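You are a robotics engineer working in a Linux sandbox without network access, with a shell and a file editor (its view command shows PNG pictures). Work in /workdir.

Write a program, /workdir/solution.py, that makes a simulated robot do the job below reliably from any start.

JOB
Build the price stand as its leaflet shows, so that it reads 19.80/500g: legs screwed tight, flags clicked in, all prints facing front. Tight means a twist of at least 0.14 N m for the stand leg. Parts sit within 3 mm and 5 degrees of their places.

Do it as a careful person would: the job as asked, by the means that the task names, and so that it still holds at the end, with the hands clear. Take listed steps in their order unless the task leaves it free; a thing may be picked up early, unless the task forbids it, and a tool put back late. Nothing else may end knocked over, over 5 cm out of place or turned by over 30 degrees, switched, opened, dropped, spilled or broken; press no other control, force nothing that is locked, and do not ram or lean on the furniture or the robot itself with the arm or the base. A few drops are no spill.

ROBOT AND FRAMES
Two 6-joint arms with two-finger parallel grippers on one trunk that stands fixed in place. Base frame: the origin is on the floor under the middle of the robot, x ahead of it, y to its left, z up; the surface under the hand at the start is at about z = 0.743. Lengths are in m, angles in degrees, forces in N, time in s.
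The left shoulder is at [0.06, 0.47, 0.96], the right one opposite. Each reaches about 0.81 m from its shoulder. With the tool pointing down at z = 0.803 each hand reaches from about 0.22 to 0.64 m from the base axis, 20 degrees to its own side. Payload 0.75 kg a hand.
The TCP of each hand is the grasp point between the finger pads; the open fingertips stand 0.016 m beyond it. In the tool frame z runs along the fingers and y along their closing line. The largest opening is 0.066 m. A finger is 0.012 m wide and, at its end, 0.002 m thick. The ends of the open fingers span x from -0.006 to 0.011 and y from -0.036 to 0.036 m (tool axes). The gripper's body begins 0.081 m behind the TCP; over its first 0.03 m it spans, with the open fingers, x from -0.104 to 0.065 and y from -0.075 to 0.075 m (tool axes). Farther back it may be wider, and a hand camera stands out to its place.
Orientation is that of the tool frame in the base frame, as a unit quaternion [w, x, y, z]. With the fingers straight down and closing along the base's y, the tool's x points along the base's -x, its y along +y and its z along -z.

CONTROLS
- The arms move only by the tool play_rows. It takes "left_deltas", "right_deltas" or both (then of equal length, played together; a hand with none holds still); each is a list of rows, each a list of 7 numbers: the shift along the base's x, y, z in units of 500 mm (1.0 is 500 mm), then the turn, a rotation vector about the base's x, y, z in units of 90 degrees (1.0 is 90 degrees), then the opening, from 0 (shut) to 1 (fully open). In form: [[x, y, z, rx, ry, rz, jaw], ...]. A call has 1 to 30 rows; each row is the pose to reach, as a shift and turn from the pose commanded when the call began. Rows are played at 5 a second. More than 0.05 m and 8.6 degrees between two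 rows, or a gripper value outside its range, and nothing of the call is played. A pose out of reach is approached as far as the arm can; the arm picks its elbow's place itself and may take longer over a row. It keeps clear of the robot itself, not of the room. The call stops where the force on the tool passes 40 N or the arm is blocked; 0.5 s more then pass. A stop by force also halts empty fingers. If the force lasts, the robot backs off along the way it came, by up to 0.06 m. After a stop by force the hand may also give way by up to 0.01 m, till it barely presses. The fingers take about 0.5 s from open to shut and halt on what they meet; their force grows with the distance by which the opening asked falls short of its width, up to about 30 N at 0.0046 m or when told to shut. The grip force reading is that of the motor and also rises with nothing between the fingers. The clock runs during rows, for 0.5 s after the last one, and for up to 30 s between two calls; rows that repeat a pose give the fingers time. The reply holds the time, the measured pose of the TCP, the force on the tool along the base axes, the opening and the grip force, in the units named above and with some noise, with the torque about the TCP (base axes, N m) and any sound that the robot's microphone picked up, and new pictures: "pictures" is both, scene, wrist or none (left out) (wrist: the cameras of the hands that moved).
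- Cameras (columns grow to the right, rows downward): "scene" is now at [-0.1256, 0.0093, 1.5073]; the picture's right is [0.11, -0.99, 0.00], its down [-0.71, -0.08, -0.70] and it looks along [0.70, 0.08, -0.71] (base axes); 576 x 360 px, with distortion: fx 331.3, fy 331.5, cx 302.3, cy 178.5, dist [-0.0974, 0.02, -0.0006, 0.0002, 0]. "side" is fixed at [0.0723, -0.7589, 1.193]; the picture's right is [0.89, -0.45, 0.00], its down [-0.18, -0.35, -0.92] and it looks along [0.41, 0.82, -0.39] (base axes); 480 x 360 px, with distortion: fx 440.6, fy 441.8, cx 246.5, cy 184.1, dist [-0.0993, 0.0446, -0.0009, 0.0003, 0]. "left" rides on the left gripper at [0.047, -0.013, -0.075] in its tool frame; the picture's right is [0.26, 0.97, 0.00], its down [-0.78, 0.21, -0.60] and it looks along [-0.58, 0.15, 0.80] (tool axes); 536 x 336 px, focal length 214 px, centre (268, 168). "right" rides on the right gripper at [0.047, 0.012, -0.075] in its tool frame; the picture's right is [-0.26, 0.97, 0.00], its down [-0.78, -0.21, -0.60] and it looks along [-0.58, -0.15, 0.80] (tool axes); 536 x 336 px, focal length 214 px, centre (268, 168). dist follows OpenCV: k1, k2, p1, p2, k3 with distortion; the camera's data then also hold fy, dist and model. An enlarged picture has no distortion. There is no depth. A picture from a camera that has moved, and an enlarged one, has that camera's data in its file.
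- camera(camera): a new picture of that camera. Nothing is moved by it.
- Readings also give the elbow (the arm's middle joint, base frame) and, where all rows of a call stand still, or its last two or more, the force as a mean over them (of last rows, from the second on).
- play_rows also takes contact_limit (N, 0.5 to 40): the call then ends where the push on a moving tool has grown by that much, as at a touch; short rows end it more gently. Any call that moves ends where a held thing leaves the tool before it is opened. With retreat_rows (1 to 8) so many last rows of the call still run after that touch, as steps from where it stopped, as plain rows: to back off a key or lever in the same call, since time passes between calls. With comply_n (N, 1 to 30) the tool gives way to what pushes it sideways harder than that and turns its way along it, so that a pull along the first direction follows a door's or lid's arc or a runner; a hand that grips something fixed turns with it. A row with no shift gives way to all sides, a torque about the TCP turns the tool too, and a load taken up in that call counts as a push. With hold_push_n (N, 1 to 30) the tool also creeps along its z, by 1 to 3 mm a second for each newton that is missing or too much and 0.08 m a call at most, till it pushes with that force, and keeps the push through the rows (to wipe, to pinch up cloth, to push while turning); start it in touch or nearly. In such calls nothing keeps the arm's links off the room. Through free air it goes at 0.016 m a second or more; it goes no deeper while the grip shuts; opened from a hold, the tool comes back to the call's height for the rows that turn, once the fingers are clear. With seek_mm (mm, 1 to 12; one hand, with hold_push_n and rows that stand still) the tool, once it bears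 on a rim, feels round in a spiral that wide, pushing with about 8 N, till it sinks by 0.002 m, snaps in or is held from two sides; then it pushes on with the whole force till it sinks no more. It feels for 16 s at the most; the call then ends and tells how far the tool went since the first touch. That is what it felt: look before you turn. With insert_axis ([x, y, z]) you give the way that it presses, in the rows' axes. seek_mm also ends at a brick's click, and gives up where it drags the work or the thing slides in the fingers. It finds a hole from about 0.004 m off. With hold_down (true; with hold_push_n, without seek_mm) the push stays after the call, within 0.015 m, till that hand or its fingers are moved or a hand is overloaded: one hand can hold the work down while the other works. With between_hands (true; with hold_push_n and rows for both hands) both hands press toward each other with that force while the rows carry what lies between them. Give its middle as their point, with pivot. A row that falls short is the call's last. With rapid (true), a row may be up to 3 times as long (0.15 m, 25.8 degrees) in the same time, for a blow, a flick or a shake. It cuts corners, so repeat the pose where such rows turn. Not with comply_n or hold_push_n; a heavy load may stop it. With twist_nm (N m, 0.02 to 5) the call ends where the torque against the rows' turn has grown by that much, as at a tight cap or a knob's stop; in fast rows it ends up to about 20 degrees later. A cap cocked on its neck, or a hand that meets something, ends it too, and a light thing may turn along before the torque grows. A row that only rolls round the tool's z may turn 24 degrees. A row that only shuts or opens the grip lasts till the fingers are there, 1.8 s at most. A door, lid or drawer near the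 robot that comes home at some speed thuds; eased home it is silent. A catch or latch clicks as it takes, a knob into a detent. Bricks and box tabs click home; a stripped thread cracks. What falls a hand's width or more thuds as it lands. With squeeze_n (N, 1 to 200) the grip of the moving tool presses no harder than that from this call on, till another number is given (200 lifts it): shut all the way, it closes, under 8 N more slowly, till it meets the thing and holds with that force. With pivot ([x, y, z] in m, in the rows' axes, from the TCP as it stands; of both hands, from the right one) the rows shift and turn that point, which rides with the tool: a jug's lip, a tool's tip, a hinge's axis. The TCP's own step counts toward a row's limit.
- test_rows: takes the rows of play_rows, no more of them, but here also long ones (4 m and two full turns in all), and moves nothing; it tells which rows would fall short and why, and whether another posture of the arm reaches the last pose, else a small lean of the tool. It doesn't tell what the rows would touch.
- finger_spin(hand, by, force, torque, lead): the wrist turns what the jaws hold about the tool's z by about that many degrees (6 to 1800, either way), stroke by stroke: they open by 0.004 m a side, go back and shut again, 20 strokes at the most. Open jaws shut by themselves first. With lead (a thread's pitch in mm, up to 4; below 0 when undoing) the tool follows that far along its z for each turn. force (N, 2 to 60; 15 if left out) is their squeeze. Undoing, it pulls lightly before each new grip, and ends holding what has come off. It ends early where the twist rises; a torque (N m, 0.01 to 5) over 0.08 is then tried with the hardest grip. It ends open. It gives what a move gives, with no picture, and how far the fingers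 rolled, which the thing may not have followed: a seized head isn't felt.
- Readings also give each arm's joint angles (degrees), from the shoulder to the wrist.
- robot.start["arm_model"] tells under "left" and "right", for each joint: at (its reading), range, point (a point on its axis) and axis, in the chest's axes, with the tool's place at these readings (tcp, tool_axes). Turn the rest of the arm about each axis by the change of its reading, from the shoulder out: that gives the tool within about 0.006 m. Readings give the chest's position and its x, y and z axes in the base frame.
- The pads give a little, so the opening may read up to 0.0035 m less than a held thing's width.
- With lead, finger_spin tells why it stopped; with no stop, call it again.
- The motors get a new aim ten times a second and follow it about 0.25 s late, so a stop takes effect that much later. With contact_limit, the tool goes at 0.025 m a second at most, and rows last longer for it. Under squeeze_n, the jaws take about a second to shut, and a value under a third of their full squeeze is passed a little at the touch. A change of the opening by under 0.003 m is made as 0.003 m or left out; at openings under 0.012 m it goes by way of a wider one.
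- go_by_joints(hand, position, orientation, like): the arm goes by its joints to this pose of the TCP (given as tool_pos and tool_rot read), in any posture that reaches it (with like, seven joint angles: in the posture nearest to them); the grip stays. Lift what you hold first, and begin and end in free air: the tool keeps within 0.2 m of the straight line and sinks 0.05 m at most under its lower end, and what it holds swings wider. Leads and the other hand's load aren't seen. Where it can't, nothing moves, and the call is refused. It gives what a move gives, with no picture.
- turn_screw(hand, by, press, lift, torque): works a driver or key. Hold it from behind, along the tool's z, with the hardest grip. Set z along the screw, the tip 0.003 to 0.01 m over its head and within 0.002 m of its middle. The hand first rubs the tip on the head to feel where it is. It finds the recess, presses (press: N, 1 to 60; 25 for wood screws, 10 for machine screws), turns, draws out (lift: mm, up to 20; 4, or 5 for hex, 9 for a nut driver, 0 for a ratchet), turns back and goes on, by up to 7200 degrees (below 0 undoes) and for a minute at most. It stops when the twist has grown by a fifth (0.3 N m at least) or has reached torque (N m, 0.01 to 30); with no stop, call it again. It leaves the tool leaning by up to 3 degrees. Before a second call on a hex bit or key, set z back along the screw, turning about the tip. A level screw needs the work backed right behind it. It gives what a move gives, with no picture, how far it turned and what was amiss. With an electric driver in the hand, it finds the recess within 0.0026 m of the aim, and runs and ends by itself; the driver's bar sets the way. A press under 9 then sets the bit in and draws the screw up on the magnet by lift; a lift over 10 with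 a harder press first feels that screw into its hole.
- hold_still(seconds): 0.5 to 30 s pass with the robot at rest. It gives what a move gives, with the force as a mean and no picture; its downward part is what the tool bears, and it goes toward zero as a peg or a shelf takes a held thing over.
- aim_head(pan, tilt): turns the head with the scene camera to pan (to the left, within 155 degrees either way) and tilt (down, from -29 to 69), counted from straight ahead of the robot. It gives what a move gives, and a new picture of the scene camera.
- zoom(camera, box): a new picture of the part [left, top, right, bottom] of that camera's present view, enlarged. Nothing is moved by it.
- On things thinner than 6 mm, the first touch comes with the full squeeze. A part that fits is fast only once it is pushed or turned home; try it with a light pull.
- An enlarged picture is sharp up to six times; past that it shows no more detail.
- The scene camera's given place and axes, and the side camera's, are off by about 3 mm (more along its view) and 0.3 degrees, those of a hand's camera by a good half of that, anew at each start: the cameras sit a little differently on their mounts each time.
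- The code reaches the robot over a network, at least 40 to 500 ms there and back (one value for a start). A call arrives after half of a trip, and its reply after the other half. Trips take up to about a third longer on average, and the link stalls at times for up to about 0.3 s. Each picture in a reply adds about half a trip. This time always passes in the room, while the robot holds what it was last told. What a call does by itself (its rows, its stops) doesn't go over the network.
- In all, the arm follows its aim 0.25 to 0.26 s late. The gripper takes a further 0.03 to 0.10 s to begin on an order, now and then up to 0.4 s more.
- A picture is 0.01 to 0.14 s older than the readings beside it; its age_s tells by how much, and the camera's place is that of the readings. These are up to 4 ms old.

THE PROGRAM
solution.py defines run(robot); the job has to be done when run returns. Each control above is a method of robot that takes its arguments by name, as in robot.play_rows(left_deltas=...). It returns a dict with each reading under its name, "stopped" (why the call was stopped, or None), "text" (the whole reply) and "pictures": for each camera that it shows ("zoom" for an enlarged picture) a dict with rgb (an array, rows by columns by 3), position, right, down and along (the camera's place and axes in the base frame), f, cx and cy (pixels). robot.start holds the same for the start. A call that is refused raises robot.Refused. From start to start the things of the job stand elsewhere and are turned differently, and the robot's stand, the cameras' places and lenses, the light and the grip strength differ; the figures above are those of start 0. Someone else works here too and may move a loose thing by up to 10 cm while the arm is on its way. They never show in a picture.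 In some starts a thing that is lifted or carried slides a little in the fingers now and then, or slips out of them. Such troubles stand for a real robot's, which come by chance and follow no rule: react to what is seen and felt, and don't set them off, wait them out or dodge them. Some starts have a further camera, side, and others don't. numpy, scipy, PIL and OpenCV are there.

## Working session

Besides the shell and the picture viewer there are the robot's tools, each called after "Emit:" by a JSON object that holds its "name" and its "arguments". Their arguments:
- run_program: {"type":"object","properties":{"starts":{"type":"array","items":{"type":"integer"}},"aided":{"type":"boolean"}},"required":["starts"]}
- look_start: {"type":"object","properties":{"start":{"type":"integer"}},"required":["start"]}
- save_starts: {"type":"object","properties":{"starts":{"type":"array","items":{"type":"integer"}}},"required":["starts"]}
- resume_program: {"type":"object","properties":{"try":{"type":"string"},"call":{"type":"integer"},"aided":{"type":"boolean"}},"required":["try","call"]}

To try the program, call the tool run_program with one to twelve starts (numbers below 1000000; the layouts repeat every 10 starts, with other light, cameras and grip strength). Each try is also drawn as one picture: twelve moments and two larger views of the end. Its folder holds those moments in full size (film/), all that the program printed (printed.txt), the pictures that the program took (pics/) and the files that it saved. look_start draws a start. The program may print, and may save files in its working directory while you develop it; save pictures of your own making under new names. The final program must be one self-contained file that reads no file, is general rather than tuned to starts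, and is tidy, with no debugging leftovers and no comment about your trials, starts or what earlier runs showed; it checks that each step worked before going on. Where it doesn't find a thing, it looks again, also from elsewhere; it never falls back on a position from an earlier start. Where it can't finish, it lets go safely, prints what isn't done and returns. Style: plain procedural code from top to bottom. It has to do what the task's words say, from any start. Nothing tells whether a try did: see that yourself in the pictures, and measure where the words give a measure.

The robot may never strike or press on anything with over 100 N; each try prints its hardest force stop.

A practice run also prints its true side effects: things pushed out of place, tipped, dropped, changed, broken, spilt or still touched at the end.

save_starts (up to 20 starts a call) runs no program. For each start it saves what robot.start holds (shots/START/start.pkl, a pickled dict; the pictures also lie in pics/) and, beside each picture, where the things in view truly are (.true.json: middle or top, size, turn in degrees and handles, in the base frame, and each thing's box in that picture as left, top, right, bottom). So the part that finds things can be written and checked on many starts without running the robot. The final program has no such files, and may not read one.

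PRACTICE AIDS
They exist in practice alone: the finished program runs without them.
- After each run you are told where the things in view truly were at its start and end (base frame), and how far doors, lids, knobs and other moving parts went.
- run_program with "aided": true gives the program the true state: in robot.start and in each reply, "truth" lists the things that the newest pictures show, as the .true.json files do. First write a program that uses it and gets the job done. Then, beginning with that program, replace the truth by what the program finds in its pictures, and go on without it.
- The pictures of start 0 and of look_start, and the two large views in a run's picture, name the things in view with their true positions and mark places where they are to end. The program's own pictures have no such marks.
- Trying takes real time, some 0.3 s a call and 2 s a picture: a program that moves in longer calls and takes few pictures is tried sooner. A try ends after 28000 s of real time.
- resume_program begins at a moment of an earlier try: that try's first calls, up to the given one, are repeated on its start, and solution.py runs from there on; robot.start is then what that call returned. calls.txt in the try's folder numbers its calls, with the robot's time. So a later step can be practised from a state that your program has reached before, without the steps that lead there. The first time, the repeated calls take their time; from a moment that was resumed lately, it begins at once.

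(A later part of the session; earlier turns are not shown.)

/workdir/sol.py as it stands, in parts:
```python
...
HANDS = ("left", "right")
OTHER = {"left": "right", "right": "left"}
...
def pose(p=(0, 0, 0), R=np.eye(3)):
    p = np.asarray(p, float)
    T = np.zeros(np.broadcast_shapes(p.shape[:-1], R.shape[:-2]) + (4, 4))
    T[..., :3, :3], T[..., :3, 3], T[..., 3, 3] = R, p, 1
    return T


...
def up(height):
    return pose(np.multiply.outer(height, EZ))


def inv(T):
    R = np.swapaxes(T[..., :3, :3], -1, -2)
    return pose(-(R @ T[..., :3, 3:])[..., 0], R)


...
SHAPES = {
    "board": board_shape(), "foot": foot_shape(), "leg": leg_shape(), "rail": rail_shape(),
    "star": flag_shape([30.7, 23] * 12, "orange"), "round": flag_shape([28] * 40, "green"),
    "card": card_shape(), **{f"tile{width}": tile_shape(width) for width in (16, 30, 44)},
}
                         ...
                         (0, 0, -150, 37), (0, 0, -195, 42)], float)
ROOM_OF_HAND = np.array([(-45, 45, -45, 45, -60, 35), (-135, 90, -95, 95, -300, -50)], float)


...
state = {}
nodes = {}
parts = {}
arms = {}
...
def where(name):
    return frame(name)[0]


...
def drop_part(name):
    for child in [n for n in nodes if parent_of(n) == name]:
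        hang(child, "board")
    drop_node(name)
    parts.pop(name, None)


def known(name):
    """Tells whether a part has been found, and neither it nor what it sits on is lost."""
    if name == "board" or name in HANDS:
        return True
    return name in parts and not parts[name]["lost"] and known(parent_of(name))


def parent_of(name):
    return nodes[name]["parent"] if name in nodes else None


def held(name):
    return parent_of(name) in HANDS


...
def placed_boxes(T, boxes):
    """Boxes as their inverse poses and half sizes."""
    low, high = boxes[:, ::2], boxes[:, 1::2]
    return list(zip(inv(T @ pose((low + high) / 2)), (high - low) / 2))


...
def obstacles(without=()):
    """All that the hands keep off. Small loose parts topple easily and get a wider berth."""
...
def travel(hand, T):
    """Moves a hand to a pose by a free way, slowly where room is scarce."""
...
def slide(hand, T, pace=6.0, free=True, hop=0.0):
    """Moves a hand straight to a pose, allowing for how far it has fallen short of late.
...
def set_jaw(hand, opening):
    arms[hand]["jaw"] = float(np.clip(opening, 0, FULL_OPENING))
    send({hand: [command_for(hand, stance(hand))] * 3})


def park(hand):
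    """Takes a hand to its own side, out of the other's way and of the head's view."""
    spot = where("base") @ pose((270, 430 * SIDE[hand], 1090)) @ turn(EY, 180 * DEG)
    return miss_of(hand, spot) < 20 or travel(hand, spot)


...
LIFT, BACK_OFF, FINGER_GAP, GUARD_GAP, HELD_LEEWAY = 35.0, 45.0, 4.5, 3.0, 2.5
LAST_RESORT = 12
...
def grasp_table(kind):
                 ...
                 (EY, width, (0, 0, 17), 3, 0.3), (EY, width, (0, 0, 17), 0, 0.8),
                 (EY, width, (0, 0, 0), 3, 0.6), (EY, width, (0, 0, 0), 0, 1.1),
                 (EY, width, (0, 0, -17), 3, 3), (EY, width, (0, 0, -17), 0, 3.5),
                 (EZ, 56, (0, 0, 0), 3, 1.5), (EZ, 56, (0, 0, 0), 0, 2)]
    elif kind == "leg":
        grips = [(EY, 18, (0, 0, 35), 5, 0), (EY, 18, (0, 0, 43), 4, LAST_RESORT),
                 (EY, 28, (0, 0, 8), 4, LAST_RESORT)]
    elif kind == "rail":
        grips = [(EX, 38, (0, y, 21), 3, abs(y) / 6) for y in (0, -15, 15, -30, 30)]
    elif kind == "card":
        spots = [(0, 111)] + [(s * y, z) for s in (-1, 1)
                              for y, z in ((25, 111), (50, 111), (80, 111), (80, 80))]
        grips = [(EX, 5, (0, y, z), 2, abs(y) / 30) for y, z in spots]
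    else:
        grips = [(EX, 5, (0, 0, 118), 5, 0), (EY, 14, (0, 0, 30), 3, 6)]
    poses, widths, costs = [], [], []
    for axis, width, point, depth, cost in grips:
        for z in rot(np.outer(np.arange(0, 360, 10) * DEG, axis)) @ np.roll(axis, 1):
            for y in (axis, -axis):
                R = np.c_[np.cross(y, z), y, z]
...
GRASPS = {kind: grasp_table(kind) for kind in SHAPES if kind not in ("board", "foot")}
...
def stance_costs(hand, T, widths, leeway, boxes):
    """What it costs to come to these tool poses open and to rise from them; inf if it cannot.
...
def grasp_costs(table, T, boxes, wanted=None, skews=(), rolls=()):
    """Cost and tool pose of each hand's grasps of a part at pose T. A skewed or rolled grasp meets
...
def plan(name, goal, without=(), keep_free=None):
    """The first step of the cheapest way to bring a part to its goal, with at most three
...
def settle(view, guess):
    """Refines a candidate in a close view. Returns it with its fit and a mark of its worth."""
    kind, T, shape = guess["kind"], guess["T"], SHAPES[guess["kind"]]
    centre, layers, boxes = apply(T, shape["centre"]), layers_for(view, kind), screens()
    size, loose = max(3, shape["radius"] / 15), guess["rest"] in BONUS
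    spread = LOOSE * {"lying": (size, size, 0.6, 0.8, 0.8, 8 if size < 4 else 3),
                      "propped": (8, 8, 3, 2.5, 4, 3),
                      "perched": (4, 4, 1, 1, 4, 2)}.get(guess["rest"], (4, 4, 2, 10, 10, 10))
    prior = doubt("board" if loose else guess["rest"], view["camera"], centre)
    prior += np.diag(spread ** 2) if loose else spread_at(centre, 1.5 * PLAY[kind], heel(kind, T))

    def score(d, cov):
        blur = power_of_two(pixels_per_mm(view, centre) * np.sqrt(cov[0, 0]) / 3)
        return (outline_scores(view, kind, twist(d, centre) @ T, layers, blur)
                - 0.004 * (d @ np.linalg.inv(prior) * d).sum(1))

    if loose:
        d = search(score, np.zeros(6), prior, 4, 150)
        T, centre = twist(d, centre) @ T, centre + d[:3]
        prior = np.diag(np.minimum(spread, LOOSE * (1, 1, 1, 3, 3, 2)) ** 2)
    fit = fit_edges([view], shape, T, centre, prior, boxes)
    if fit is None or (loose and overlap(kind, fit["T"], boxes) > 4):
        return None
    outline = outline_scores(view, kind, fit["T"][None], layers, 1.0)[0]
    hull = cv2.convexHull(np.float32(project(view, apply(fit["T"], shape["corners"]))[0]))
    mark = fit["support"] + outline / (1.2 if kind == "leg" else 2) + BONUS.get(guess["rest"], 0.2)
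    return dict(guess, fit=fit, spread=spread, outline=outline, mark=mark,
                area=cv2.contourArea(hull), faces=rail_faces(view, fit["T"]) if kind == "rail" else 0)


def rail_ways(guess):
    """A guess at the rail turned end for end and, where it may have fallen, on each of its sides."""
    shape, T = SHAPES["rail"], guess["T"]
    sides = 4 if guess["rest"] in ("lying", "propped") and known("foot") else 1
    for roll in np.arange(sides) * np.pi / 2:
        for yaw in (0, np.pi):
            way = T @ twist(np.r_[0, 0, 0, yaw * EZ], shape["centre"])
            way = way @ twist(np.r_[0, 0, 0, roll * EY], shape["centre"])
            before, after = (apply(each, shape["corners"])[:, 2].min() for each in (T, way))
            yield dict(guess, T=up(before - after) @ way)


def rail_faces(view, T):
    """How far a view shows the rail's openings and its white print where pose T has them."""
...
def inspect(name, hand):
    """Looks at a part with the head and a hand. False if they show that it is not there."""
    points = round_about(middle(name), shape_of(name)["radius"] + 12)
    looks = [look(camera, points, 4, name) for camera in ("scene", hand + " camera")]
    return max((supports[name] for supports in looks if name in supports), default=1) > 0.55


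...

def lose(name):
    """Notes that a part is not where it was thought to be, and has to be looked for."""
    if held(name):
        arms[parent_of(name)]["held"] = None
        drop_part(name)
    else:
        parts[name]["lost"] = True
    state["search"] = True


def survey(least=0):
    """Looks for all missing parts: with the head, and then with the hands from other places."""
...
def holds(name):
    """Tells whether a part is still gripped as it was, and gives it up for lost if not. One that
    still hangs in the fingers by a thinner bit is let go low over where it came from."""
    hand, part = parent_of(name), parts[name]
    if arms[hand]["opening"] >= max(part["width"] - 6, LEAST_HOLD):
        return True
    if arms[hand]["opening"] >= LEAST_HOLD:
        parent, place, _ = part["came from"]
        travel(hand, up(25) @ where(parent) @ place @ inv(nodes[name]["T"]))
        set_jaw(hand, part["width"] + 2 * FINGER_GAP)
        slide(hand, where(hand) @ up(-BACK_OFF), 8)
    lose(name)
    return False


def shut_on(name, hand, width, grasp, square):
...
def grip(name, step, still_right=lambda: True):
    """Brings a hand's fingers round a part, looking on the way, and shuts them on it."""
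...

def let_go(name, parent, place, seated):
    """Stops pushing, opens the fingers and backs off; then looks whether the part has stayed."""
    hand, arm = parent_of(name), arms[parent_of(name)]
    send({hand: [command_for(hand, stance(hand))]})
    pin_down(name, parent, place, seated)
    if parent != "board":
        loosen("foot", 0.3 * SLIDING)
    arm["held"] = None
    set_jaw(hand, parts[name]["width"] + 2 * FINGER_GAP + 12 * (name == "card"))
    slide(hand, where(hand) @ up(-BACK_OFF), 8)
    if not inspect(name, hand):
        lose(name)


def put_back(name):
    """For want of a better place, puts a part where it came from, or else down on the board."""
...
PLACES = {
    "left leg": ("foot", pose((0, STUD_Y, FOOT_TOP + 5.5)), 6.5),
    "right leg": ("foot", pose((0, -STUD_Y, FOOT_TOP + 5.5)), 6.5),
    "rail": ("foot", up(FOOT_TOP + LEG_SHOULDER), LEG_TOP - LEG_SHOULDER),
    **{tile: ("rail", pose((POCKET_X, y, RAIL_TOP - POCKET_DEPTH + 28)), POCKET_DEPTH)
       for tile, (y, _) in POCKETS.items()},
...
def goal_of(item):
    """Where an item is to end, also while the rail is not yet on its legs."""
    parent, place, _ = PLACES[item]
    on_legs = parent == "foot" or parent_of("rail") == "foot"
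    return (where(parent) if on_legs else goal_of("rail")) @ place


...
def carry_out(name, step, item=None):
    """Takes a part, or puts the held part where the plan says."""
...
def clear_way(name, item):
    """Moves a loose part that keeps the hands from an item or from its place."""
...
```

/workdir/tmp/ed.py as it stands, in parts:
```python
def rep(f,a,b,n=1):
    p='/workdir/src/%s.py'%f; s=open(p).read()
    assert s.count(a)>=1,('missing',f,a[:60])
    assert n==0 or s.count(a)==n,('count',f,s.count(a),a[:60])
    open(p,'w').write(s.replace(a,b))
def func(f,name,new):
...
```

```bash
cd /workdir && sed -n 380,600p src/p6.py; cat src/p7.py
```

```text
        points = np.vstack([ends, (ends[:, None] + ends).reshape(-1, 3) / 2])
        slide(hand, up((terrain(points, others) - points[:, 2]).max()) @ where(hand), 4, free=False)
        let_go(name, "board", where(name), False)


def hand_over(name):
    """Passes the card to the other hand, high over the board. That hand takes it, if it can, by a
    grasp that also serves to put it back."""
    giver, table, came_from = parent_of(name), GRASPS[name], parts[name]["came from"]
    taker, meeting = OTHER[giver], where("base") @ pose((450, 0, 960))
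    h, home = HANDS.index(taker), where(came_from[0]) @ came_from[1]
    costs = np.minimum(grasp_costs(table, home, obstacles([name]))[0][h], 30)
    for _ in range(4):
        if state["search"]:
            survey()
        if not held(name) or not holds(name):
            return False
        if not park(taker) or not travel(giver, meeting @ inv(nodes[name]["T"])):
            continue
        inspect(name, giver)
        boxes = obstacles([name]) + placed_boxes(where(giver), ROOM_OF_HAND)
        taking, tools, squares = (each[h] for each in grasp_costs(table, where(name), boxes))
        k = np.argmin(costs + taking)
        costs[k] += 4
        step = dict(hand=taker, tool=tools[k], square=squares[k], width=table["width"][k])
        if np.isfinite(taking[k]) and holds(name) and grip(name, step):
            parts[name].update({"came from": came_from, "failed grasps": []})
            arms[giver]["held"] = None
            set_jaw(giver, 26)
            slide(giver, where(giver) @ up(-BACK_OFF), 8)
            return holds(name)
    return False


# ---------------------------------------------------------------------------- screwing
# The twist that is read includes the wrist's own friction, so it has to lie well over the
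# 0.14 N m asked for. A leg is run down by its shaft; its wide flange lets the fingers twist harder.

TIGHT_TWIST, SCREW_PUSH, SCREW_GAP = 0.24, 4.0, 12.0
SHAFT, FLANGE = dict(height=38, width=18, step=7.5), dict(height=11, width=28, step=2.5)


def stroke_options(name, axis, hold):
    """The longest clockwise stroke about a leg: its hand and tool poses about the leg's axis."""
    boxes, best = obstacles([name]), (0, None, None)
    yaws = turn(EZ, -np.arange(0, 720, hold["step"]) * DEG)
    for hand in HANDS:
        balls = tool_balls(hand, hold["width"] + SCREW_GAP)
        for tilt in (0, -7, 7, -14, 14, -22, 22, -30, 30):
            tools = yaws @ up(hold["height"]) @ turn(EY, (180 + tilt) * DEG)
            tools = tools @ pose(-FINGERTIP + 5 * EZ)
            q = joints_at(hand, axis @ tools)
            fine = joint_room(q) > 2 * DEG
            if fine.any():
                fine[fine] = clearance(hand, q[fine], balls, boxes, False) > 2.5
            first = 0
            for k in range(1, len(q)):
                if not (fine[k] and fine[k - 1] and np.abs(q[k] - q[k - 1]).max() < 15 * DEG):
                    first = k
                worth = min(k - first, 32) / (1 + abs(tilt) / 12)
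                if worth > best[0] and k - first > 8:
                    best = (worth, hand, tools[first:k + 1])
    return best[1:]


def stroke(hand, tools, **options):
    """Turns a hand through these poses while it pushes down. Tells whether it was stopped."""
    postures = trimmed(hand, tools)
    if joint_room(postures).min() < -4 * DEG:
        return True
    commands = commands_along(hand, postures, -SCREW_PUSH * EZ)
    arms[hand]["aim"] = None
    return bool(send({hand: commands + commands[-1:]}, **options))


def tighten(hand, axis):
    """Turns on by small steps. Returns the greatest twist that the hand has kept up, in N m."""
    most = 0
    for _ in range(5):
        stroke(hand, (axis @ turn(EZ, -3.5 * DEG) @ inv(axis) @ where(hand))[None])
        replies = [note(state["robot"].hold_still(seconds=0.5)) for _ in range(2)]
        moment = np.mean([reply[hand + "_moment"] for reply in replies], 0)
        most = max(most, -moment @ links(hand, arms[hand]["q"])[6][:3, 2])
        if most > TIGHT_TWIST + 0.02:
            break
    return most


def wind(name, stud, hold):
    """Turns a leg, stroke by stroke, till it sits on the foot. Returns the twist that it bore."""
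    def axis():
        return pose(apply(where("foot"), (0, stud, FOOT_TOP + 1)))

    hand, tools = stroke_options(name, axis(), hold)
    if hand is None:
        return 0
    arm, opening, turned, most, seated = arms[hand], hold["width"] + SCREW_GAP, 0, 0, False
    make_room(hand)
    arm["jaw"] = opening
    if not travel(hand, axis() @ tools[0] @ up(-BACK_OFF)) or not all_in_place():
        return 0
    if not inspect(name, hand):
        lose(name)
        return 0
    slide(hand, axis() @ tools[0] @ up(-16))
    while not seated and turned < 2200:
        inspect(name, hand)
        if not advance(hand, axis() @ tools[0]):
            break
        set_jaw(hand, 0)
        if not -5 < arm["opening"] - hold["width"] < 3:
            set_jaw(hand, opening)
            lose(name)
            break
        stopped = stroke(hand, axis() @ tools[1:], twist_nm=0.09)
        most = tighten(hand, axis()) if stopped else 0
        k = angle(inv(axis() @ tools) @ where(hand)).argmin()
        turned += max(k * hold["step"], 150)
        set_jaw(hand, opening)
        loosen(name, LOOSE * (0.1, 0.1, 1.2, 0.3, 0.3, 0))
        loosen("foot", 1.5 * SLIDING)
        if stopped:
            inspect(name, hand)
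        height = nodes[name]["T"][2, 3] - FOOT_TOP
        seated = most > 0.11 and height < 2.2
        postures = trimmed(hand, axis() @ tools[k::-1])
        if not seated and (joint_room(postures).min() < -4 * DEG or not follow(hand, postures)):
            break
    slide(hand, where(hand) @ up(-BACK_OFF - 15), 8)
    return most * seated


def screw(name, stud):
    return any(known(name) and wind(name, stud, hold) > TIGHT_TWIST
               for hold in (SHAFT, FLANGE, FLANGE))


# ---------------------------------------------------------------------------- clicking the flags in

def click_flags():
    """Pushes both flags down at once, since a push on one end alone would tip the rail."""
    def height(name):
        return (inv(where("rail")) @ where(name))[2, 3]

    flags = dict(zip(HANDS, ("star", "round") if where("rail")[1, 1] > 0 else ("round", "star")))
    knocks, pushed = state["knocks"], False
    for h, (hand, name) in enumerate(flags.items()):
        place = where("rail") @ PLACES[name][1]
        costs, tools, _ = grasp_costs(GRASPS[name], place, obstacles([name]))
        k = costs[h].argmin()
        tool = where(name) @ inv(place) @ tools[h, k]
        step = dict(hand=hand, tool=tool, square=tool, width=GRASPS[name]["width"][k])
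        if not np.isfinite(costs[h, k]) or not grip(name, step):
            break
        upright = pose((0, PLACES[name][1][1, 3], height(name)))
        slide(hand, where("rail") @ upright @ inv(nodes[name]["T"]), 3, free=False)
    else:
        postures, pushed = {hand: arms[hand]["q"] for hand in HANDS}, True
        for force in range(6, 63, 4):
            if (state["snaps"] < 2 or force < 20) and state["knocks"] < knocks + 3:
                send({hand: [command_for(hand, q, 0, -force * EZ)] * 2
                      for hand, q in postures.items()})
        send({hand: [command_for(hand, arms[hand]["q"])] * 2 for hand in HANDS})
    for name in flags.values():
        if held(name) and holds(name):
            look("scene", corners(name), 5, name)
            if height(name) < RAIL_TOP + 7:
                let_go(name, "rail", up(-1) @ PLACES[name][1], True)
    down = all(known(name) and height(name) < RAIL_TOP + 1 for name in flags.values())
    return pushed and (state["snaps"] >= 2 or down)


# ---------------------------------------------------------------------------- the card's lean

MOST_LEAN = 1.6


def card_lean():
    """Looks afresh how far the card's middle is behind the middle of its slot."""
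    pin_down("card", "rail", PLACES["card"][1], True)
    if look("scene", round_about(middle("card"), 130), 5, "card").get("card", 0) < 0.55:
        lose("card")
    return apply(inv(where("rail")), middle("card"))[0] - SLOT_X


def straighten_card():
    """The card can lean in its slot. Fingers that nearly shut round its top stand it upright;
    if it tips over again as they open, they try a little farther to the other side."""
    place = where("rail") @ PLACES["card"][1]
    costs, tools, _ = grasp_costs(GRASPS["card"], place, obstacles(["card"]))
    h, k = np.unravel_index(costs.argmin(), costs.shape)
    hand, grasp = HANDS[h], inv(where("rail")) @ tools[h, k]
    make_room(hand)
    arms[hand]["jaw"] = 32.0
    if not np.isfinite(costs[h, k]) or not travel(hand, tools[h, k] @ up(-BACK_OFF)):
        return
    if all(inspect("card", hand) and slide(hand, where("rail") @ grasp @ up(-back))
           for back in (22, 0)):
        shift = 0
        for opening in (16, 11):
            set_jaw(hand, opening)
        for _ in range(8):
            for opening in (6.5, 11):
                set_jaw(hand, opening)
                note(state["robot"].hold_still(seconds=1))
            lean = card_lean()
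            if not 0.6 < abs(lean) < 4:
                break
            shift -= 0.5 * np.sign(lean)
            slide(hand, where("rail") @ pose(shift * EX) @ grasp, 1)
        set_jaw(hand, 32)
    slide(hand, where("rail") @ grasp @ up(-BACK_OFF), 8)


def stand_card_upright():
    for _ in range(4):
        if not is_seated("card") or abs(card_lean()) < MOST_LEAN:
            return is_seated("card")
        straighten_card()
    return is_seated("card") and abs(card_lean()) < MOST_LEAN


# ---------------------------------------------------------------------------- the job
# Each item has the part it goes on, its pose there, and how deep it sinks below the rim.

PLACES = {
    "left leg": ("foot", pose((0, STUD_Y, FOOT_TOP + 5.5)), 6.5),
    "right leg": ("foot", pose((0, -STUD_Y, FOOT_TOP + 5.5)), 6.5),
    "rail": ("foot", up(FOOT_TOP + LEG_SHOULDER), LEG_TOP - LEG_SHOULDER),
    **{tile: ("rail", pose((POCKET_X, y, RAIL_TOP - POCKET_DEPTH + 28)), POCKET_DEPTH)
       for tile, (y, _) in POCKETS.items()},
    "card": ("rail", pose((SLOT_X, 0, RAIL_TOP - SLOT_DEPTH)), SLOT_DEPTH),
    "star": ("rail", pose((0, HOLE_Y, RAIL_TOP + 2)), PIN_LENGTH - 2),
    "round": ("rail", pose((0, -HOLE_Y, RAIL_TOP + 2)), PIN_LENGTH - 2),
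}


def goal_of(item):
    """Where an item is to end, also while the rail is not yet on its legs."""
    parent, place, _ = PLACES[item]
    on_legs = parent == "foot" or parent_of("rail") == "foot"
    return (where(parent) if on_legs else goal_of("rail")) @ place


def part_for(item):
    """The name of the part that is to become an item of the stand; None if it is missing."""
    if not known("foot") or not known("rail"):
        return None
    if item in TILES:
        return tile_named(item)
    if not item.endswith("leg"):
        return item if known(item) else None
    legs = [name for name in parts if parts[name]["kind"] == "leg" and known(name)]
    stud = goal_of(item)[:3, 3]
    away = {name: np.linalg.norm(middle(name) - stud) for name in legs}
    legs = [name for name in legs if parent_of(name) != "foot" or away[name] < 60]
    return min(legs, key=lambda name: (not held(name), away[name]), default=None)


def is_seated(item):
    name = part_for(item)
    if name is None or held(name):
        return False
    error = inv(goal_of(item)) @ where(name)
    if item.endswith("leg"):
        return np.hypot(*error[:2, 3]) < 3 and error[2, 3] < 3.5 and error[2, 2] > np.cos(9 * DEG)
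    loose = {"star": 2.5, "round": 2.5, "card": 1.25}.get(item, 1)
    return np.linalg.norm(error[:3, 3]) < 2.7 * loose and angle(error) < 4.5 * loose * DEG


def lacks_rail(item):
    return PLACES[item][0] == "rail" and not is_seated("rail")


def carry_out(name, step, item=None):
    """Takes a part, or puts the held part where the plan says."""
    if not held(name):
        return take(name, step, lambda: item is None or part_for(item) == name)
    if step["final"]:
        return put(name, *PLACES[item])
    return put(name, "board", step["target"], HOLDER_DEPTH.get(name, 0))


def set_aside(name, keep_free):
    """Sets a part down where it is out of the way and handy for later."""
    items = [item for item in PLACES if part_for(item) == name]
    goal = goal_of(items[0]) if items else where(name)
    for _ in range(6):
        step = known(name) and not state["search"] and plan(name, goal, keep_free=keep_free)
        if not step:
            return False
        was_held = held(name)
        if carry_out(name, step) and was_held:
            return True
    return False


def room_round(T, kind, margin):
    ends = apply(T, SHAPES[kind]["corners"])
    return placed_boxes(np.eye(4), np.c_[ends.min(0) - margin, ends.max(0) + margin].reshape(1, 6))


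def free_hands(but=None):
    """Sets down whatever the hands hold, except one part."""
    for hand in HANDS:
        name = arms[hand]["held"]
        if name and name != but and holds(name):
            set_aside(name, placed_boxes(np.eye(4), SURROUNDINGS))
            if held(name):
                put_back(name)


def in_the_way(name, goal):
    """Yields each loose part whose absence would let a part get to its goal, with the first step
    then. The nearest come first, and last those that are in the way together with others."""
    def distance(other):
        outline = apply(where(other), OUTLINES[parts[other]["kind"]][:, :3])
        return np.linalg.norm(outline[:, None] - (middle(name), goal[:3, 3]), axis=2).min()

    needed = {part_for(item) for item in PLACES if not is_seated(item)} - {None, name}
    others = sorted(needed, key=distance)
    step = plan(name, goal, others)
    if step is None:
        return
    for other in others:
        alone = plan(name, goal, [other])
        if alone:
            yield other, alone
    for other in sorted(others[::-1], key=lambda other: other not in HOLDER_DEPTH):
        fewer = [each for each in others if each != other]
        also = plan(name, goal, fewer)
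        if also:
            others, step = fewer, also
    for other in others:
        yield other, step


def move_from_behind(other, name, hand):
    """The card and the flags cannot be set down, so one is held up while a hand moves a part out
    from behind it. A card that only this same hand can reach is passed across and back."""
    keep_free = room_round(where(other), other, 20)
    arms[hand]["held"] = name
    lift = plan(other, where(other))
    arms[hand]["held"] = None
    passed = other == "card" and not lift
    if passed:
        lift = plan(other, where(other))
    if not lift or not carry_out(other, lift) or (passed and not hand_over(other)):
        return False
    moved = park(OTHER[hand]) and set_aside(name, keep_free)
    if passed and held(other):
        free_hands(but=other)
        hand_over(other)
    return moved


def clear_way(name, item):
    """Moves a loose part that keeps the hands from an item or from its place."""
    goal = goal_of(item)
    for other, step in in_the_way(name, goal):
        if other in HOLDER_DEPTH:
            moved = move_from_behind(other, name, step["hand"])
        else:
            keep_free = [box for T in (where(name), step["target"], goal)
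                         for box in room_round(T, parts[name]["kind"], 35)]
            moved = set_aside(other, keep_free + rail_room() * (not state["daring"]))
        if moved or state["search"] or any(map(held, parts)):
            return moved
    return False


def rail_room():
    """The space that the rail and its tiles will take up, with all that lies below them."""
    room = [(-22, 22, -153, 153, -FOOT_TOP - LEG_SHOULDER, RAIL_TOP),
            (-16, -3, -120, 120, RAIL_TOP, 76)]
    return placed_boxes(goal_of("rail"), np.array(room, float))


def clear_foot_room():
    """Moves the tiles that the foot might topple if it slides while a leg is screwed on."""
    for name in filter(None, map(part_for, POCKETS)):
        if overlap(parts[name]["kind"], where(name), room_round(where("foot"), "foot", 17)) > 0:
            set_aside(name, room_round(where("foot"), "foot", 25) + rail_room())


def clear_rail_room():
    """Moves the tiles that would be under the rail, or hard to reach, once it is on."""
    for name in filter(None, map(part_for, POCKETS)):
        boxes = obstacles([name, "rail"])
        now, later = (first_grasps(name, boxes + more)[1].min() for more in ([], rail_room()))
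        if later > now + 2.5 or overlap(parts[name]["kind"], where(name), rail_room()) > 0:
            set_aside(name, rail_room())


def fit(item):
    """Brings an item to its place, step by step, looking again whenever something is amiss.
    Where no way is found, things are moved aside, and after that the margins are narrowed."""
    setbacks, knocks = 0, state["knocks"]
    for steps in range(30):
        if state["search"] or part_for(item) is None:
            survey()
        name = part_for(item)
        if is_seated(item) or setbacks > 3 or state["knocks"] > knocks + 4 or lacks_rail(item):
            break
        state["daring"] = setbacks >= 1 or steps > 14
        free_hands(but=name)
        if state["search"] or (held(name) and not holds(name)):
            continue
        step = name and plan(name, goal_of(item))
        if step:
            carry_out(name, step, item)
        elif held(name):
            put_back(name)
            setbacks += 0.5
        else:
            setbacks += 0.4 if name and clear_way(name, item) else 1
    state["daring"] = False
    return is_seated(item)


def get_ready(robot):
    """Learns how the cameras sit, finds the board and then all the parts."""
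    begin(robot)
    ahead = np.array([450.0, 0, 750])
    add_node("base", "board", pose(-ahead))
    state["lens"]["scene"], state["search"] = robot.start["pictures"]["scene"], False
    for hand in HANDS:
        set_jaw(hand, FULL_OPENING)
        calibrated = calibrate_mount(hand)
        if park(hand) and not calibrated:
            calibrate_mount(hand)
    for hand in HANDS:
        park(hand)
    shifts = (0, 0, 0), (0, 250, 0), (0, -250, 0), (150, 0, 0)
    if not any(find_board(ahead + shift) for shift in shifts):
        return False
    survey(least=2)
    return True


def fit_leg(item):
    return any(fit(item) and screw(part_for(item), PLACES[item][1][1, 3]) for _ in range(4))


def fit_on_stand(item):
    if not is_seated(item) and fit(item) and item == "card":
        stand_card_upright()
    return is_seated(item)


def look_over_stand():
    """Takes the hands away, looks at each part on the rail, and marks those that are gone."""
    for hand in HANDS:
        park(hand)
    all_in_place()
    for name in [name for name in parts if parent_of(name) == "rail"]:
        region = round_about(middle(name), shape_of(name)["radius"] + 12)
        if look("scene", region, 5, name).get(name, 1) < 0.5:
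            lose(name)


def build():
    """Does the leaflet's steps in their order, and goes over them again till the stand is right.
    Returns what is not done."""
    items = list(PLACES)
    for k, item in enumerate(items[:2]):
        clear_foot_room()
        if not fit_leg(item):
            return items[k:]
    clear_rail_room()
    clicked = False
    for _ in range(5):
        failed = next((item for item in items[2:] if not fit_on_stand(item)), None)
        if failed:
            left = [item for item in items[2:] if lacks_rail(item) or not is_seated(item)]
            if lacks_rail(failed):
                continue
            break
        clicked = clicked or click_flags()
        upright = stand_card_upright()
        look_over_stand()
        checks = {item: is_seated(item) for item in items[2:]}
        checks["clicking the flags in"] = clicked
        checks["standing the card upright"] = (upright and checks["card"]
                                               and abs(card_lean()) < MOST_LEAN)
        left = [step for step, done in checks.items() if not done]
        if not left:
            break
    return left


def run(robot):
    left = ["everything, as the work board was not found"]
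    try:
        if get_ready(robot):
            left = build()
    except robot.Refused as refusal:
        left = [f"the rest of the job, as the robot refused a move ({refusal})"]
    free_hands()
    for hand in HANDS:
        park(hand)
    print("Not done: " + ", ".join(left) if left else "The price stand is built.")
```

```bash
cd /workdir && ls -t tmp/*.py | head -20; cat tmp/d7.py; grep -ln "def load_look" tmp/*.py *.py; cat tmp/x13.py; cat build.sh py
```

```text
tmp/e4.py
tmp/solution_run062.py
tmp/x13.py
tmp/e3.py
tmp/x12.py
tmp/e2.py
tmp/e1.py
tmp/c2.py
tmp/c1.py
tmp/e.py
tmp/a.py
tmp/x11.py
tmp/lay4.py
tmp/lay3.py
tmp/x10.py
tmp/d8.py
tmp/r14.py
tmp/logic.py
tmp/seq.py
tmp/solution_run047.py
from emu import *
import os; os.makedirs('/workdir/tmp/w',exist_ok=True); os.chdir('/workdir/tmp/w')
hook_views(); SNAP[0]=False
_ad=sol.adopt
def adopt(v,f): AD.append('%s/%s %.2f/%.2f/%.2f'%(f['kind'],f['rest'][:3],f['fit']['support'],f['outline'],f['mark'])); _ad(v,f)
AD=[]; sol.adopt=adopt
for s in [int(a) for a in sys.argv[1:]]:
    open('log.txt','w'); t0=time.time(); e=Emu(s); begin(e); state['lens']['scene']=e.start['pictures']['scene']; state['search']=False
    add_node('base','board',np.eye(4))
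    assert all(calibrate_mount(h) for h in HANDS)
    e.goto(0); assert find_board(np.array([450.,0,750]))
    for x in ():
        for y in (-140,140): look('scene',round_about(np.array([x,y,0]),130))
    for k in range(len(e.D['shots'])):
        cam=e.goto(k); v=snap(cam,box_round(cam,WORK_AREA)); f=sol.track_all(v); print(cam,{k:round(x,2) for k,x in f.items() if x<0.75},end=' ')
        for kinds in SEARCH_ORDER: find_in(v,kinds,np.array([(0,0,0),(0,200,0),(0,-200,0),(190,0,0)][k],float))
        print('missing',[k for k in COUNTS if missing(k)],'weak',[a for a in AD if float(a.split('/')[-2])<1.05 or float(a.split('/')[-1])<1.45]); AD.clear()
    tp=truth_parts(s); print(s,' '.join('%s:%d/%d/%d'%(t,np.linalg.norm(middle(n)-tp[t][1][:3,3]),angle(inv(tp[t][1])@where(n))/DEG,best_reading(n)[2]) for t in TILES for n in [tile_named(t)] if n),'%.0fs'%(time.time()-t0))
    pickle.dump((dict(cov=state['cov'],lens=state['lens']),nodes,parts,arms),open('/workdir/data/found%d.pkl'%s,'wb'))
dev.py
import sys; sys.path.insert(0,'/workdir')
from dev import *
import traceback
def run(robot):
    hooks(); trace('hand_over','move_from_behind'); rec=restore(robot,'056_start279/ck_ready.pkl'); sol.note(robot.start)
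    try:
        name=part_for('zero'); step=sol.plan(name,goal_of('zero')); print(sol.carry_out(name,step)); sol.park(step['hand'])
        sol.put=lambda *a: False
        sol.put_back(name); print(name in parts and six(where(name)))
        for h in HANDS: sol.park(h)
    except Exception: log(traceback.format_exc()); print(traceback.format_exc()[-600:]); checkpoint('crash')
    dump_parts()
#!/bin/bash
cd /workdir && cat src/p[0-9].py > sol.py
#!/bin/bash
export OMP_NUM_THREADS=1 OPENBLAS_NUM_THREADS=1 PYTHONPATH=/workdir:$PYTHONPATH; cd /workdir; ./build.sh; exec python3 "$@"
```

```bash
cd /workdir && cat tmp/full.py; cat tmp/logic.py | head -120; ls runs/062_start291 runs/045_start238 | head -60
```

```text
import sys; sys.path.insert(0,'/workdir')
from dev import *
import traceback
def run(robot):
    hooks(); rec=Rec(robot); orig=sol.begin
    def begin(r): orig(r); state['progress']=progress
    sol.begin=begin
    ready=sol.get_ready
    def get_ready(r):
        ok=ready(r); progress('ready',ok); return ok
    sol.get_ready=get_ready
    try: sol.run(rec)
    except Exception: log(traceback.format_exc()); print(traceback.format_exc()[-600:]); checkpoint('crash')
    dump_parts()
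"""kinematic dry run: perfect robot, no vision"""
from dev import *
import os, traceback
os.makedirs('/workdir/tmp/w',exist_ok=True)
class Bot:
    n=0; Refused=ValueError
    def hold_still(s,**k): return {}
def setup(s):
    st,no,pa,ar=pickle.load(open('/workdir/data/found%d.pkl'%s,'rb'))
    for a,b in ((state,st),(nodes,no),(parts,pa),(arms,ar)): a.clear(); a.update(b)
    state.update(daring=False,robot=Bot(),snaps=0,knocks=0,search=False,reply=dict(clock=0),progress=lambda i,d:(log('PROGRESS',i,d),OUT.append('%s%s'%(i.replace(' ','')[:5],'' if d or i=='straight' else '!!'))))
    for h in HANDS:
        T=pose((270,430*SIDE[h],1090))@turn(EY,180*DEG); sol.note_joints(h,joints_for(h,T)); arms[h].update(held=None,opening=66,jaw=66,command=None,aim=None,trim=np.zeros(6)); nodes[h]['T']=np.eye(4)
OUT=[]; EXPECT=[0]; PLACE={}
def send(commands,**o):
    state['robot'].n+=1; state['reply']['clock']+=1+0.2*len(list(commands.values())[0])
    for h,c in commands.items():
        q=joints_for(h,c[-1]); assert joint_room(q)>-5*DEG,q/DEG
        sol.note_joints(h,q)
        if not arms[h]['held'] or arms[h]['jaw']>0: arms[h]['opening']=arms[h]['jaw']
    if 'twist_nm' in o:
        for n in parts:
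            if parent_of(n)=='foot' and n.startswith('leg') and np.linalg.norm(middle(n)-where(list(commands)[0])[:3,3])<60: nodes[n]['T'][2,3]=12.5
        return 'torque'
    if len(commands)==2: state['snaps']+=1
def set_jaw(h,o,**k):
    arms[h]['jaw']=float(np.clip(o,0,66)); arms[h]['opening']=arms[h]['jaw'] or EXPECT[0]-1
sol.note=lambda r:r; sol.send=send; sol.set_jaw=set_jaw; sol.command_for=lambda h,q,*a,**k: links(h,q)[6]
sol.look=lambda *a,**k:{}; sol.all_in_place=lambda: True; sol.tighten=lambda h,a:0.2 if EXPECT[0]==18 else 0.3
def survey(*a,**k):
    for h in HANDS: sol.park(h)
    state['search']=False
sol.survey=survey
_grip,_screw,_put,_let=sol.grip,sol.wind,sol.put,sol.let_go
def grip(n,step,*a): EXPECT[0]=step['width']; OUT.append(step['hand'][0]); return _grip(n,step,*a)
def screw(*a): EXPECT[0]=a[2]['width']; r=_screw(*a); OUT.append('w%.1f'%r); return r
def put(n,parent,place,depth): PLACE[n]=place; return _put(n,parent,place,depth)
def let_go(n,*a):
    _let(n,*a)
    if n in PLACE: nodes[n]['T']=PLACE.pop(n).copy()
    elif n in('star','round'): nodes[n]['T']=PLACES[n][1]@up(-1.6)
sol.grip,sol.wind,sol.put,sol.let_go=grip,screw,put,let_go
_click,_str=sol.click_flags,sol.straighten_card
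LEAN=[0]
def click():
    r=_click(); LEAN[0]=3.3; return r
def straighten():
    n=state['robot'].n; _str()
    if state['robot'].n>n+3: LEAN[0]=0; OUT.append('S')
def look(cam,pts,most=6,last=None):
    if last=='card' and parent_of('card')=='rail': nodes['card']['T']=PLACES['card'][1]@turn(EY,LEAN[0]*DEG)
    return {last:1}
sol.look=look
sol.click_flags,sol.straighten_card=click,straighten
_gd=sol.guard_rail
def guard(h):
    n=state['robot'].n; _gd(h); OUT.append('G%d/%.0f'%(state['robot'].n-n,np.degrees(np.arccos(-where(h)[2,2]))))
sol.guard_rail=guard
_wo=sol.way_out
def way_out(n):
    r=_wo(n)
    if r.any(): OUT.append('OUT%s'%r[:2].round())
    return r
sol.way_out=way_out
hook_moves(); trace('lose','plan','grip','put','screw','click_flags','set_aside','clear_way','fit')
_tr=sol.travel
def travel(*a):
    r=_tr(*a)
    if not r: log('  TRAVEL FAILED',*map(fmt,a)); OUT.append('T?')
    return r
sol.travel=travel; hook_progress(lambda i,d: state['progress'](i,d))
if __name__=='__main__':
    for s in [int(a) for a in sys.argv[1:]] or range(30,40):
        os.makedirs('/workdir/tmp/w/%d'%s,exist_ok=True); os.chdir('/workdir/tmp/w/%d'%s); open('log.txt','w'); setup(s); OUT.clear(); t=time.time()
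        try: OUT.append(str(sol.build()))
        except Exception: print(traceback.format_exc()[-700:])
        print(s,' '.join(OUT),'%.0fs'%(time.time()-t),flush=True)
runs/045_start238:
calls.txt
ck_leftleg.pkl
ck_rail.pkl
ck_ready.pkl
ck_rightleg.pkl
film
film.png
log.txt
ov
pics
printed.txt
solution.py

runs/062_start291:
calls.txt
film
film.png
pics
printed.txt
solution.py
```

```bash
cd /workdir && mkdir -p tmp/found_bak && cp data/found*.pkl tmp/found_bak/ && cat > tmp/e5.py <<'EOF'
from ed import *
rep('p5','''    return dict(guess, fit=fit, spread=spread, outline=outline, mark=mark,
                area=cv2.contourArea(hull), faces=rail_faces(view, fit["T"]) if kind == "rail" else 0)
''','''    faces = rail_faces(view, fit["T"]) if kind == "rail" else 0
    return dict(guess, fit=fit, spread=spread, outline=outline, mark=mark, faces=faces,
                area=cv2.contourArea(hull))
''')
rep('p5','"""A guess at the rail turned end for end and, where it may have fallen, on each of its sides."""','"""A guess at the rail turned end for end and, if it may have fallen, on each of its sides."""')
rep('p1','''ROOM_OF_HAND = np.array([(-45, 45, -45, 45, -60, 35), (-135, 90, -95, 95, -300, -50)], float)
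''','''# The boxes round a hand that the other one keeps out of when it takes a part from it.
ROOM_OF_HAND = {
    "card": np.array([(-45, 45, -45, 45, -60, 35), (-135, 90, -95, 95, -300, -50)], float),
    "rail": np.array([(-16, 18, -40, 40, -5, 21), (-27, 25, -54, 54, -35, -5),
                      (-38, 36, -60, 60, -60, -35), (-55, 85, -90, 90, -115, -55),
                      (-128, 55, -55, 55, -300, -85)], float),
}
''')
rep('p4','''        grips = [(EX, 38, (0, y, 21), 3, abs(y) / 6) for y in (0, -15, 15, -30, 30)]
''','''        grips = [(EX, 38, (0, y, 21), 3, abs(y) / 6) for y in (0, -15, 15, -30, 30)]
        grips += [(axis, width, (0, y, 17), 0, LAST_RESORT + 4 * (y == 0))
                  for axis, width in ((EX, 38), (EZ, 34)) for y in (0, -45, 45)]
''')
func('p6','lose','''def lose(name):
    """Notes that a part is not where it was thought to be, and has to be looked for."""
    if not held(name):
        parts[name]["lost"] = state["search"] = True
''')
rep('p6','''        slide(hand, where(hand) @ up(-BACK_OFF), 8)
    lose(name)
    return False
''','''        slide(hand, where(hand) @ up(-BACK_OFF), 8)
    arms[hand]["held"], state["search"] = None, True
    drop_part(name)
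    return False
''')
rep('p6','''            lose(name)
        if not known(name) or not still_right()''','''            lose(name)
            return False
        if not known(name) or not still_right()''')
func('p6','hand_over','''def taking_over(name, T, onward):
    """Cost and tool poses of the other hand's grasps, were the held part at pose T. Each grasp is
    also charged with its onward cost."""
    h = 1 - HANDS.index(parent_of(name))
    boxes = obstacles([name]) + placed_boxes(T @ inv(nodes[name]["T"]), ROOM_OF_HAND[name])
    wanted = np.outer(np.arange(2) == h, np.isfinite(onward))
    costs, tools, squares = grasp_costs(GRASPS[name], T, boxes, wanted)
    return costs[h] + onward, tools[h], squares[h]


def meeting_pose(name, onward):
    """Where a part passes between the hands: the card upright, the rail turned to suit both."""
    if name == "card":
        return where("base") @ pose((450, 0, 960))
    turns = Rotation.random(3000, random_state=rng).as_matrix()
    poses = where("base") @ pose((430, 0, 1070), turns) @ pose(-SHAPES[name]["centre"])
    widths, leeway = np.outer((parts[name]["width"], 0), np.ones(len(poses)))
    giving = stance_costs(parent_of(name), poses @ inv(nodes[name]["T"]), widths, leeway,
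                          obstacles([name]))
    return poses[min(np.argsort(giving)[:150],
                     key=lambda k: giving[k] + taking_over(name, poses[k], onward)[0].min())]


def hand_over(name, home):
    """Passes the card or the rail to the other hand, high over the board. That hand takes it by a
    grasp that serves, if it can, to put it in its home: a parent, a pose there and a seat."""
    giver, table = parent_of(name), GRASPS[name]
    taker = OTHER[giver]
    onward = grasp_costs(table, where(home[0]) @ home[1], obstacles([name]))[0]
    onward = np.minimum(onward[HANDS.index(taker)], 30)
    onward[(name == "rail") & (table["T"][:, 2, 2] > -0.5)] = np.inf
    for _ in range(4):
        if state["search"]:
            survey()
        if not held(name) or not holds(name):
            return False
        if not park(taker) or not travel(giver, meeting_pose(name, onward) @ inv(nodes[name]["T"])):
            continue
        inspect(name, giver)
        costs, tools, squares = taking_over(name, where(name), onward)
        k, opening = costs.argmin(), release_width(name)
        onward[k] += 4
        step = dict(hand=taker, tool=tools[k], square=squares[k], width=table["width"][k])
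        if np.isfinite(costs[k]) and holds(name) and grip(name, step):
            parts[name].update({"came from": home, "failed grasps": []})
            arms[giver]["held"] = None
            set_jaw(giver, opening)
            slide(giver, where(giver) @ up(-BACK_OFF), 8)
            return holds(name)
    return False
''')
rep('p6','''def let_go(name, parent, place, seated):''','''def release_width(name):
    return parts[name]["width"] + 2 * FINGER_GAP + 12 * (name == "card")


def let_go(name, parent, place, seated):''')
rep('p6','''    set_jaw(hand, parts[name]["width"] + 2 * FINGER_GAP + 12 * (name == "card"))''','''    set_jaw(hand, release_width(name))''')
rep('p6','''        set_jaw(hand, part["width"] + 2 * FINGER_GAP)
        slide''','''        set_jaw(hand, release_width(name))
        slide''')
rep('p7','''    if not lift or not carry_out(other, lift) or (passed and not hand_over(other)):
        return False
    moved =''','''    if not lift or not carry_out(other, lift):
        return False
    if passed and not hand_over(other, parts[other]["came from"]):
        return False
    moved =''')
rep('p7','''        hand_over(other)
''','''    if passed and held(other):
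        hand_over(other, parts[other]["came from"])
''')
rep('p7','''def clear_way(name, item):
    """Moves a loose part that keeps the hands from an item or from its place."""
    goal = goal_of(item)
''','''def clear_way(name, goal):
    """Moves a loose part that keeps the hands from another part or from its goal."""
''')
rep('p7','''def fit(item):''','''def overturned(name):
    """Tells whether a part is the rail with its top turned away from the sky or from its hand."""
    if name != "rail":
        return False
    return nodes[name]["T"][2, 2] > -0.4 if held(name) else where(name)[2, 2] < 0.7


def fit(item):''')
rep('p7','''    Where no way is found, things are moved aside, and after that the margins are narrowed."""''','''    Where no way is found, things are moved aside, and after that the margins are narrowed.
    A rail that has fallen over is picked up as it lies and passed to the other hand."""''')
rep('p7','''        state["daring"] = setbacks >= 1 or steps > 14
''','''        state["daring"] = setbacks >= 1 or steps > 14 or overturned(name)
''')
rep('p7','''        step = name and plan(name, goal_of(item))
        if step:
            carry_out(name, step, item)
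        elif held(name):
            put_back(name)
            setbacks += 0.5
        else:
            setbacks += 0.4 if name and clear_way(name, item) else 1
''','''        if held(name) and overturned(name):
            setbacks += not hand_over(name, (*PLACES[item][:2], True))
            continue
        goal = name and (where(name) if overturned(name) else goal_of(item))
        step = name and plan(name, goal)
        if step:
            carry_out(name, step, item)
        elif held(name):
            put_back(name)
            setbacks += 0.5
        else:
            setbacks += 0.4 if name and clear_way(name, goal) else 1
''')
EOF
cd tmp && python3 e5.py && cd .. && ./build.sh && awk 'length>100' sol.py; grep -n "def held\|def known\|def is_loose\|def drop_part\|def parent_of" -A6 src/p2.py | head -70; grep -n "def load_look" -A22 dev.py; grep -n "def restore" -A16 dev.py; (./py tmp/d7.py 30 37 38 > tmp/d7.txt 2>&1 &)
```

```text
92:def drop_part(name):
93-    for child in [n for n in nodes if parent_of(n) == name]:
94-        hang(child, "board")
95-    drop_node(name)
96-    parts.pop(name, None)
97-
98-
99:def known(name):
100-    """Tells whether a part has been found, and neither it nor what it sits on is lost."""
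101-    if name == "board" or name in HANDS:
102-        return True
103-    return name in parts and not parts[name]["lost"] and known(parent_of(name))
104-
105-
106:def parent_of(name):
107-    return nodes[name]["parent"] if name in nodes else None
108-
109-
110:def held(name):
111-    return parent_of(name) in HANDS
112-
113-
114:def is_loose(name):
115-    """Tells whether a part stands or lies about, neither held nor in a holder."""
116-    return name not in ("board", "foot") and not held(name) and not parts[name]["seated"]
117-
118-
119-def hang(name, parent):
120-    """Lets a part move with another node from now on."""
147:def load_look(run,n):
148-    """state before look n of a run, and its view"""
149-    cov,no,pa,ar,v,last=pickle.load(open('/workdir/runs/%s/ov/%04d.pkl'%(run,n),'rb'))
150-    st=pickle.load(open('/workdir/runs/%s/ck_ready.pkl'%run,'rb'))[0]
151-    for a,b in ((state,st),(nodes,no),(parts,pa),(arms,ar)): a.clear(); a.update(b)
152-    state['cov']=cov.astype(float); state.setdefault('daring',False); return picture_of(run,n,v),last
153-def picture_of(run,n,v):
154-    best=None
155-    for f in glob.glob('/workdir/runs/%s/pics/*_zoom.json'%run):
156-        k=int(f.split('/')[-1].split('_')[0])
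157-        if n<=k<n+150:
158-            j=json.load(open(f))
159-            if abs(j['f']-v['f'])+abs(j['cx']-v['cx'])+abs(j['cy']-v['cy'])<0.3 and (best is None or k<best[0]): best=(k,f)
160-    return make_view(v['camera'],dict(v,rgb=cv2.imread(best[1][:-4]+'png')[...,::-1].copy()))
140:def restore(robot,f):
141-    st,no,pa,ar,n=pickle.load(open('/workdir/runs/'+f,'rb')); rec=Rec(robot); rec.n=n
142-    for a,b in ((state,st),(nodes,no),(parts,pa),(arms,ar)): a.clear(); a.update(b)
143-    state.setdefault('daring',False); state['robot']=rec; state['progress']=progress; return rec
144-def start_no():
145-    import os; return int(os.getcwd().split('start')[-1].split('_')[0])
146-
147-def load_look(run,n):
148-    """state before look n of a run, and its view"""
149-    cov,no,pa,ar,v,last=pickle.load(open('/workdir/runs/%s/ov/%04d.pkl'%(run,n),'rb'))
150-    st=pickle.load(open('/workdir/runs/%s/ck_ready.pkl'%run,'rb'))[0]
151-    for a,b in ((state,st),(nodes,no),(parts,pa),(arms,ar)): a.clear(); a.update(b)
152-    state['cov']=cov.astype(float); state.setdefault('daring',False); return picture_of(run,n,v),last
153-def picture_of(run,n,v):
154-    best=None
155-    for f in glob.glob('/workdir/runs/%s/pics/*_zoom.json'%run):
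156-        k=int(f.split('/')[-1].split('_')[0])
```

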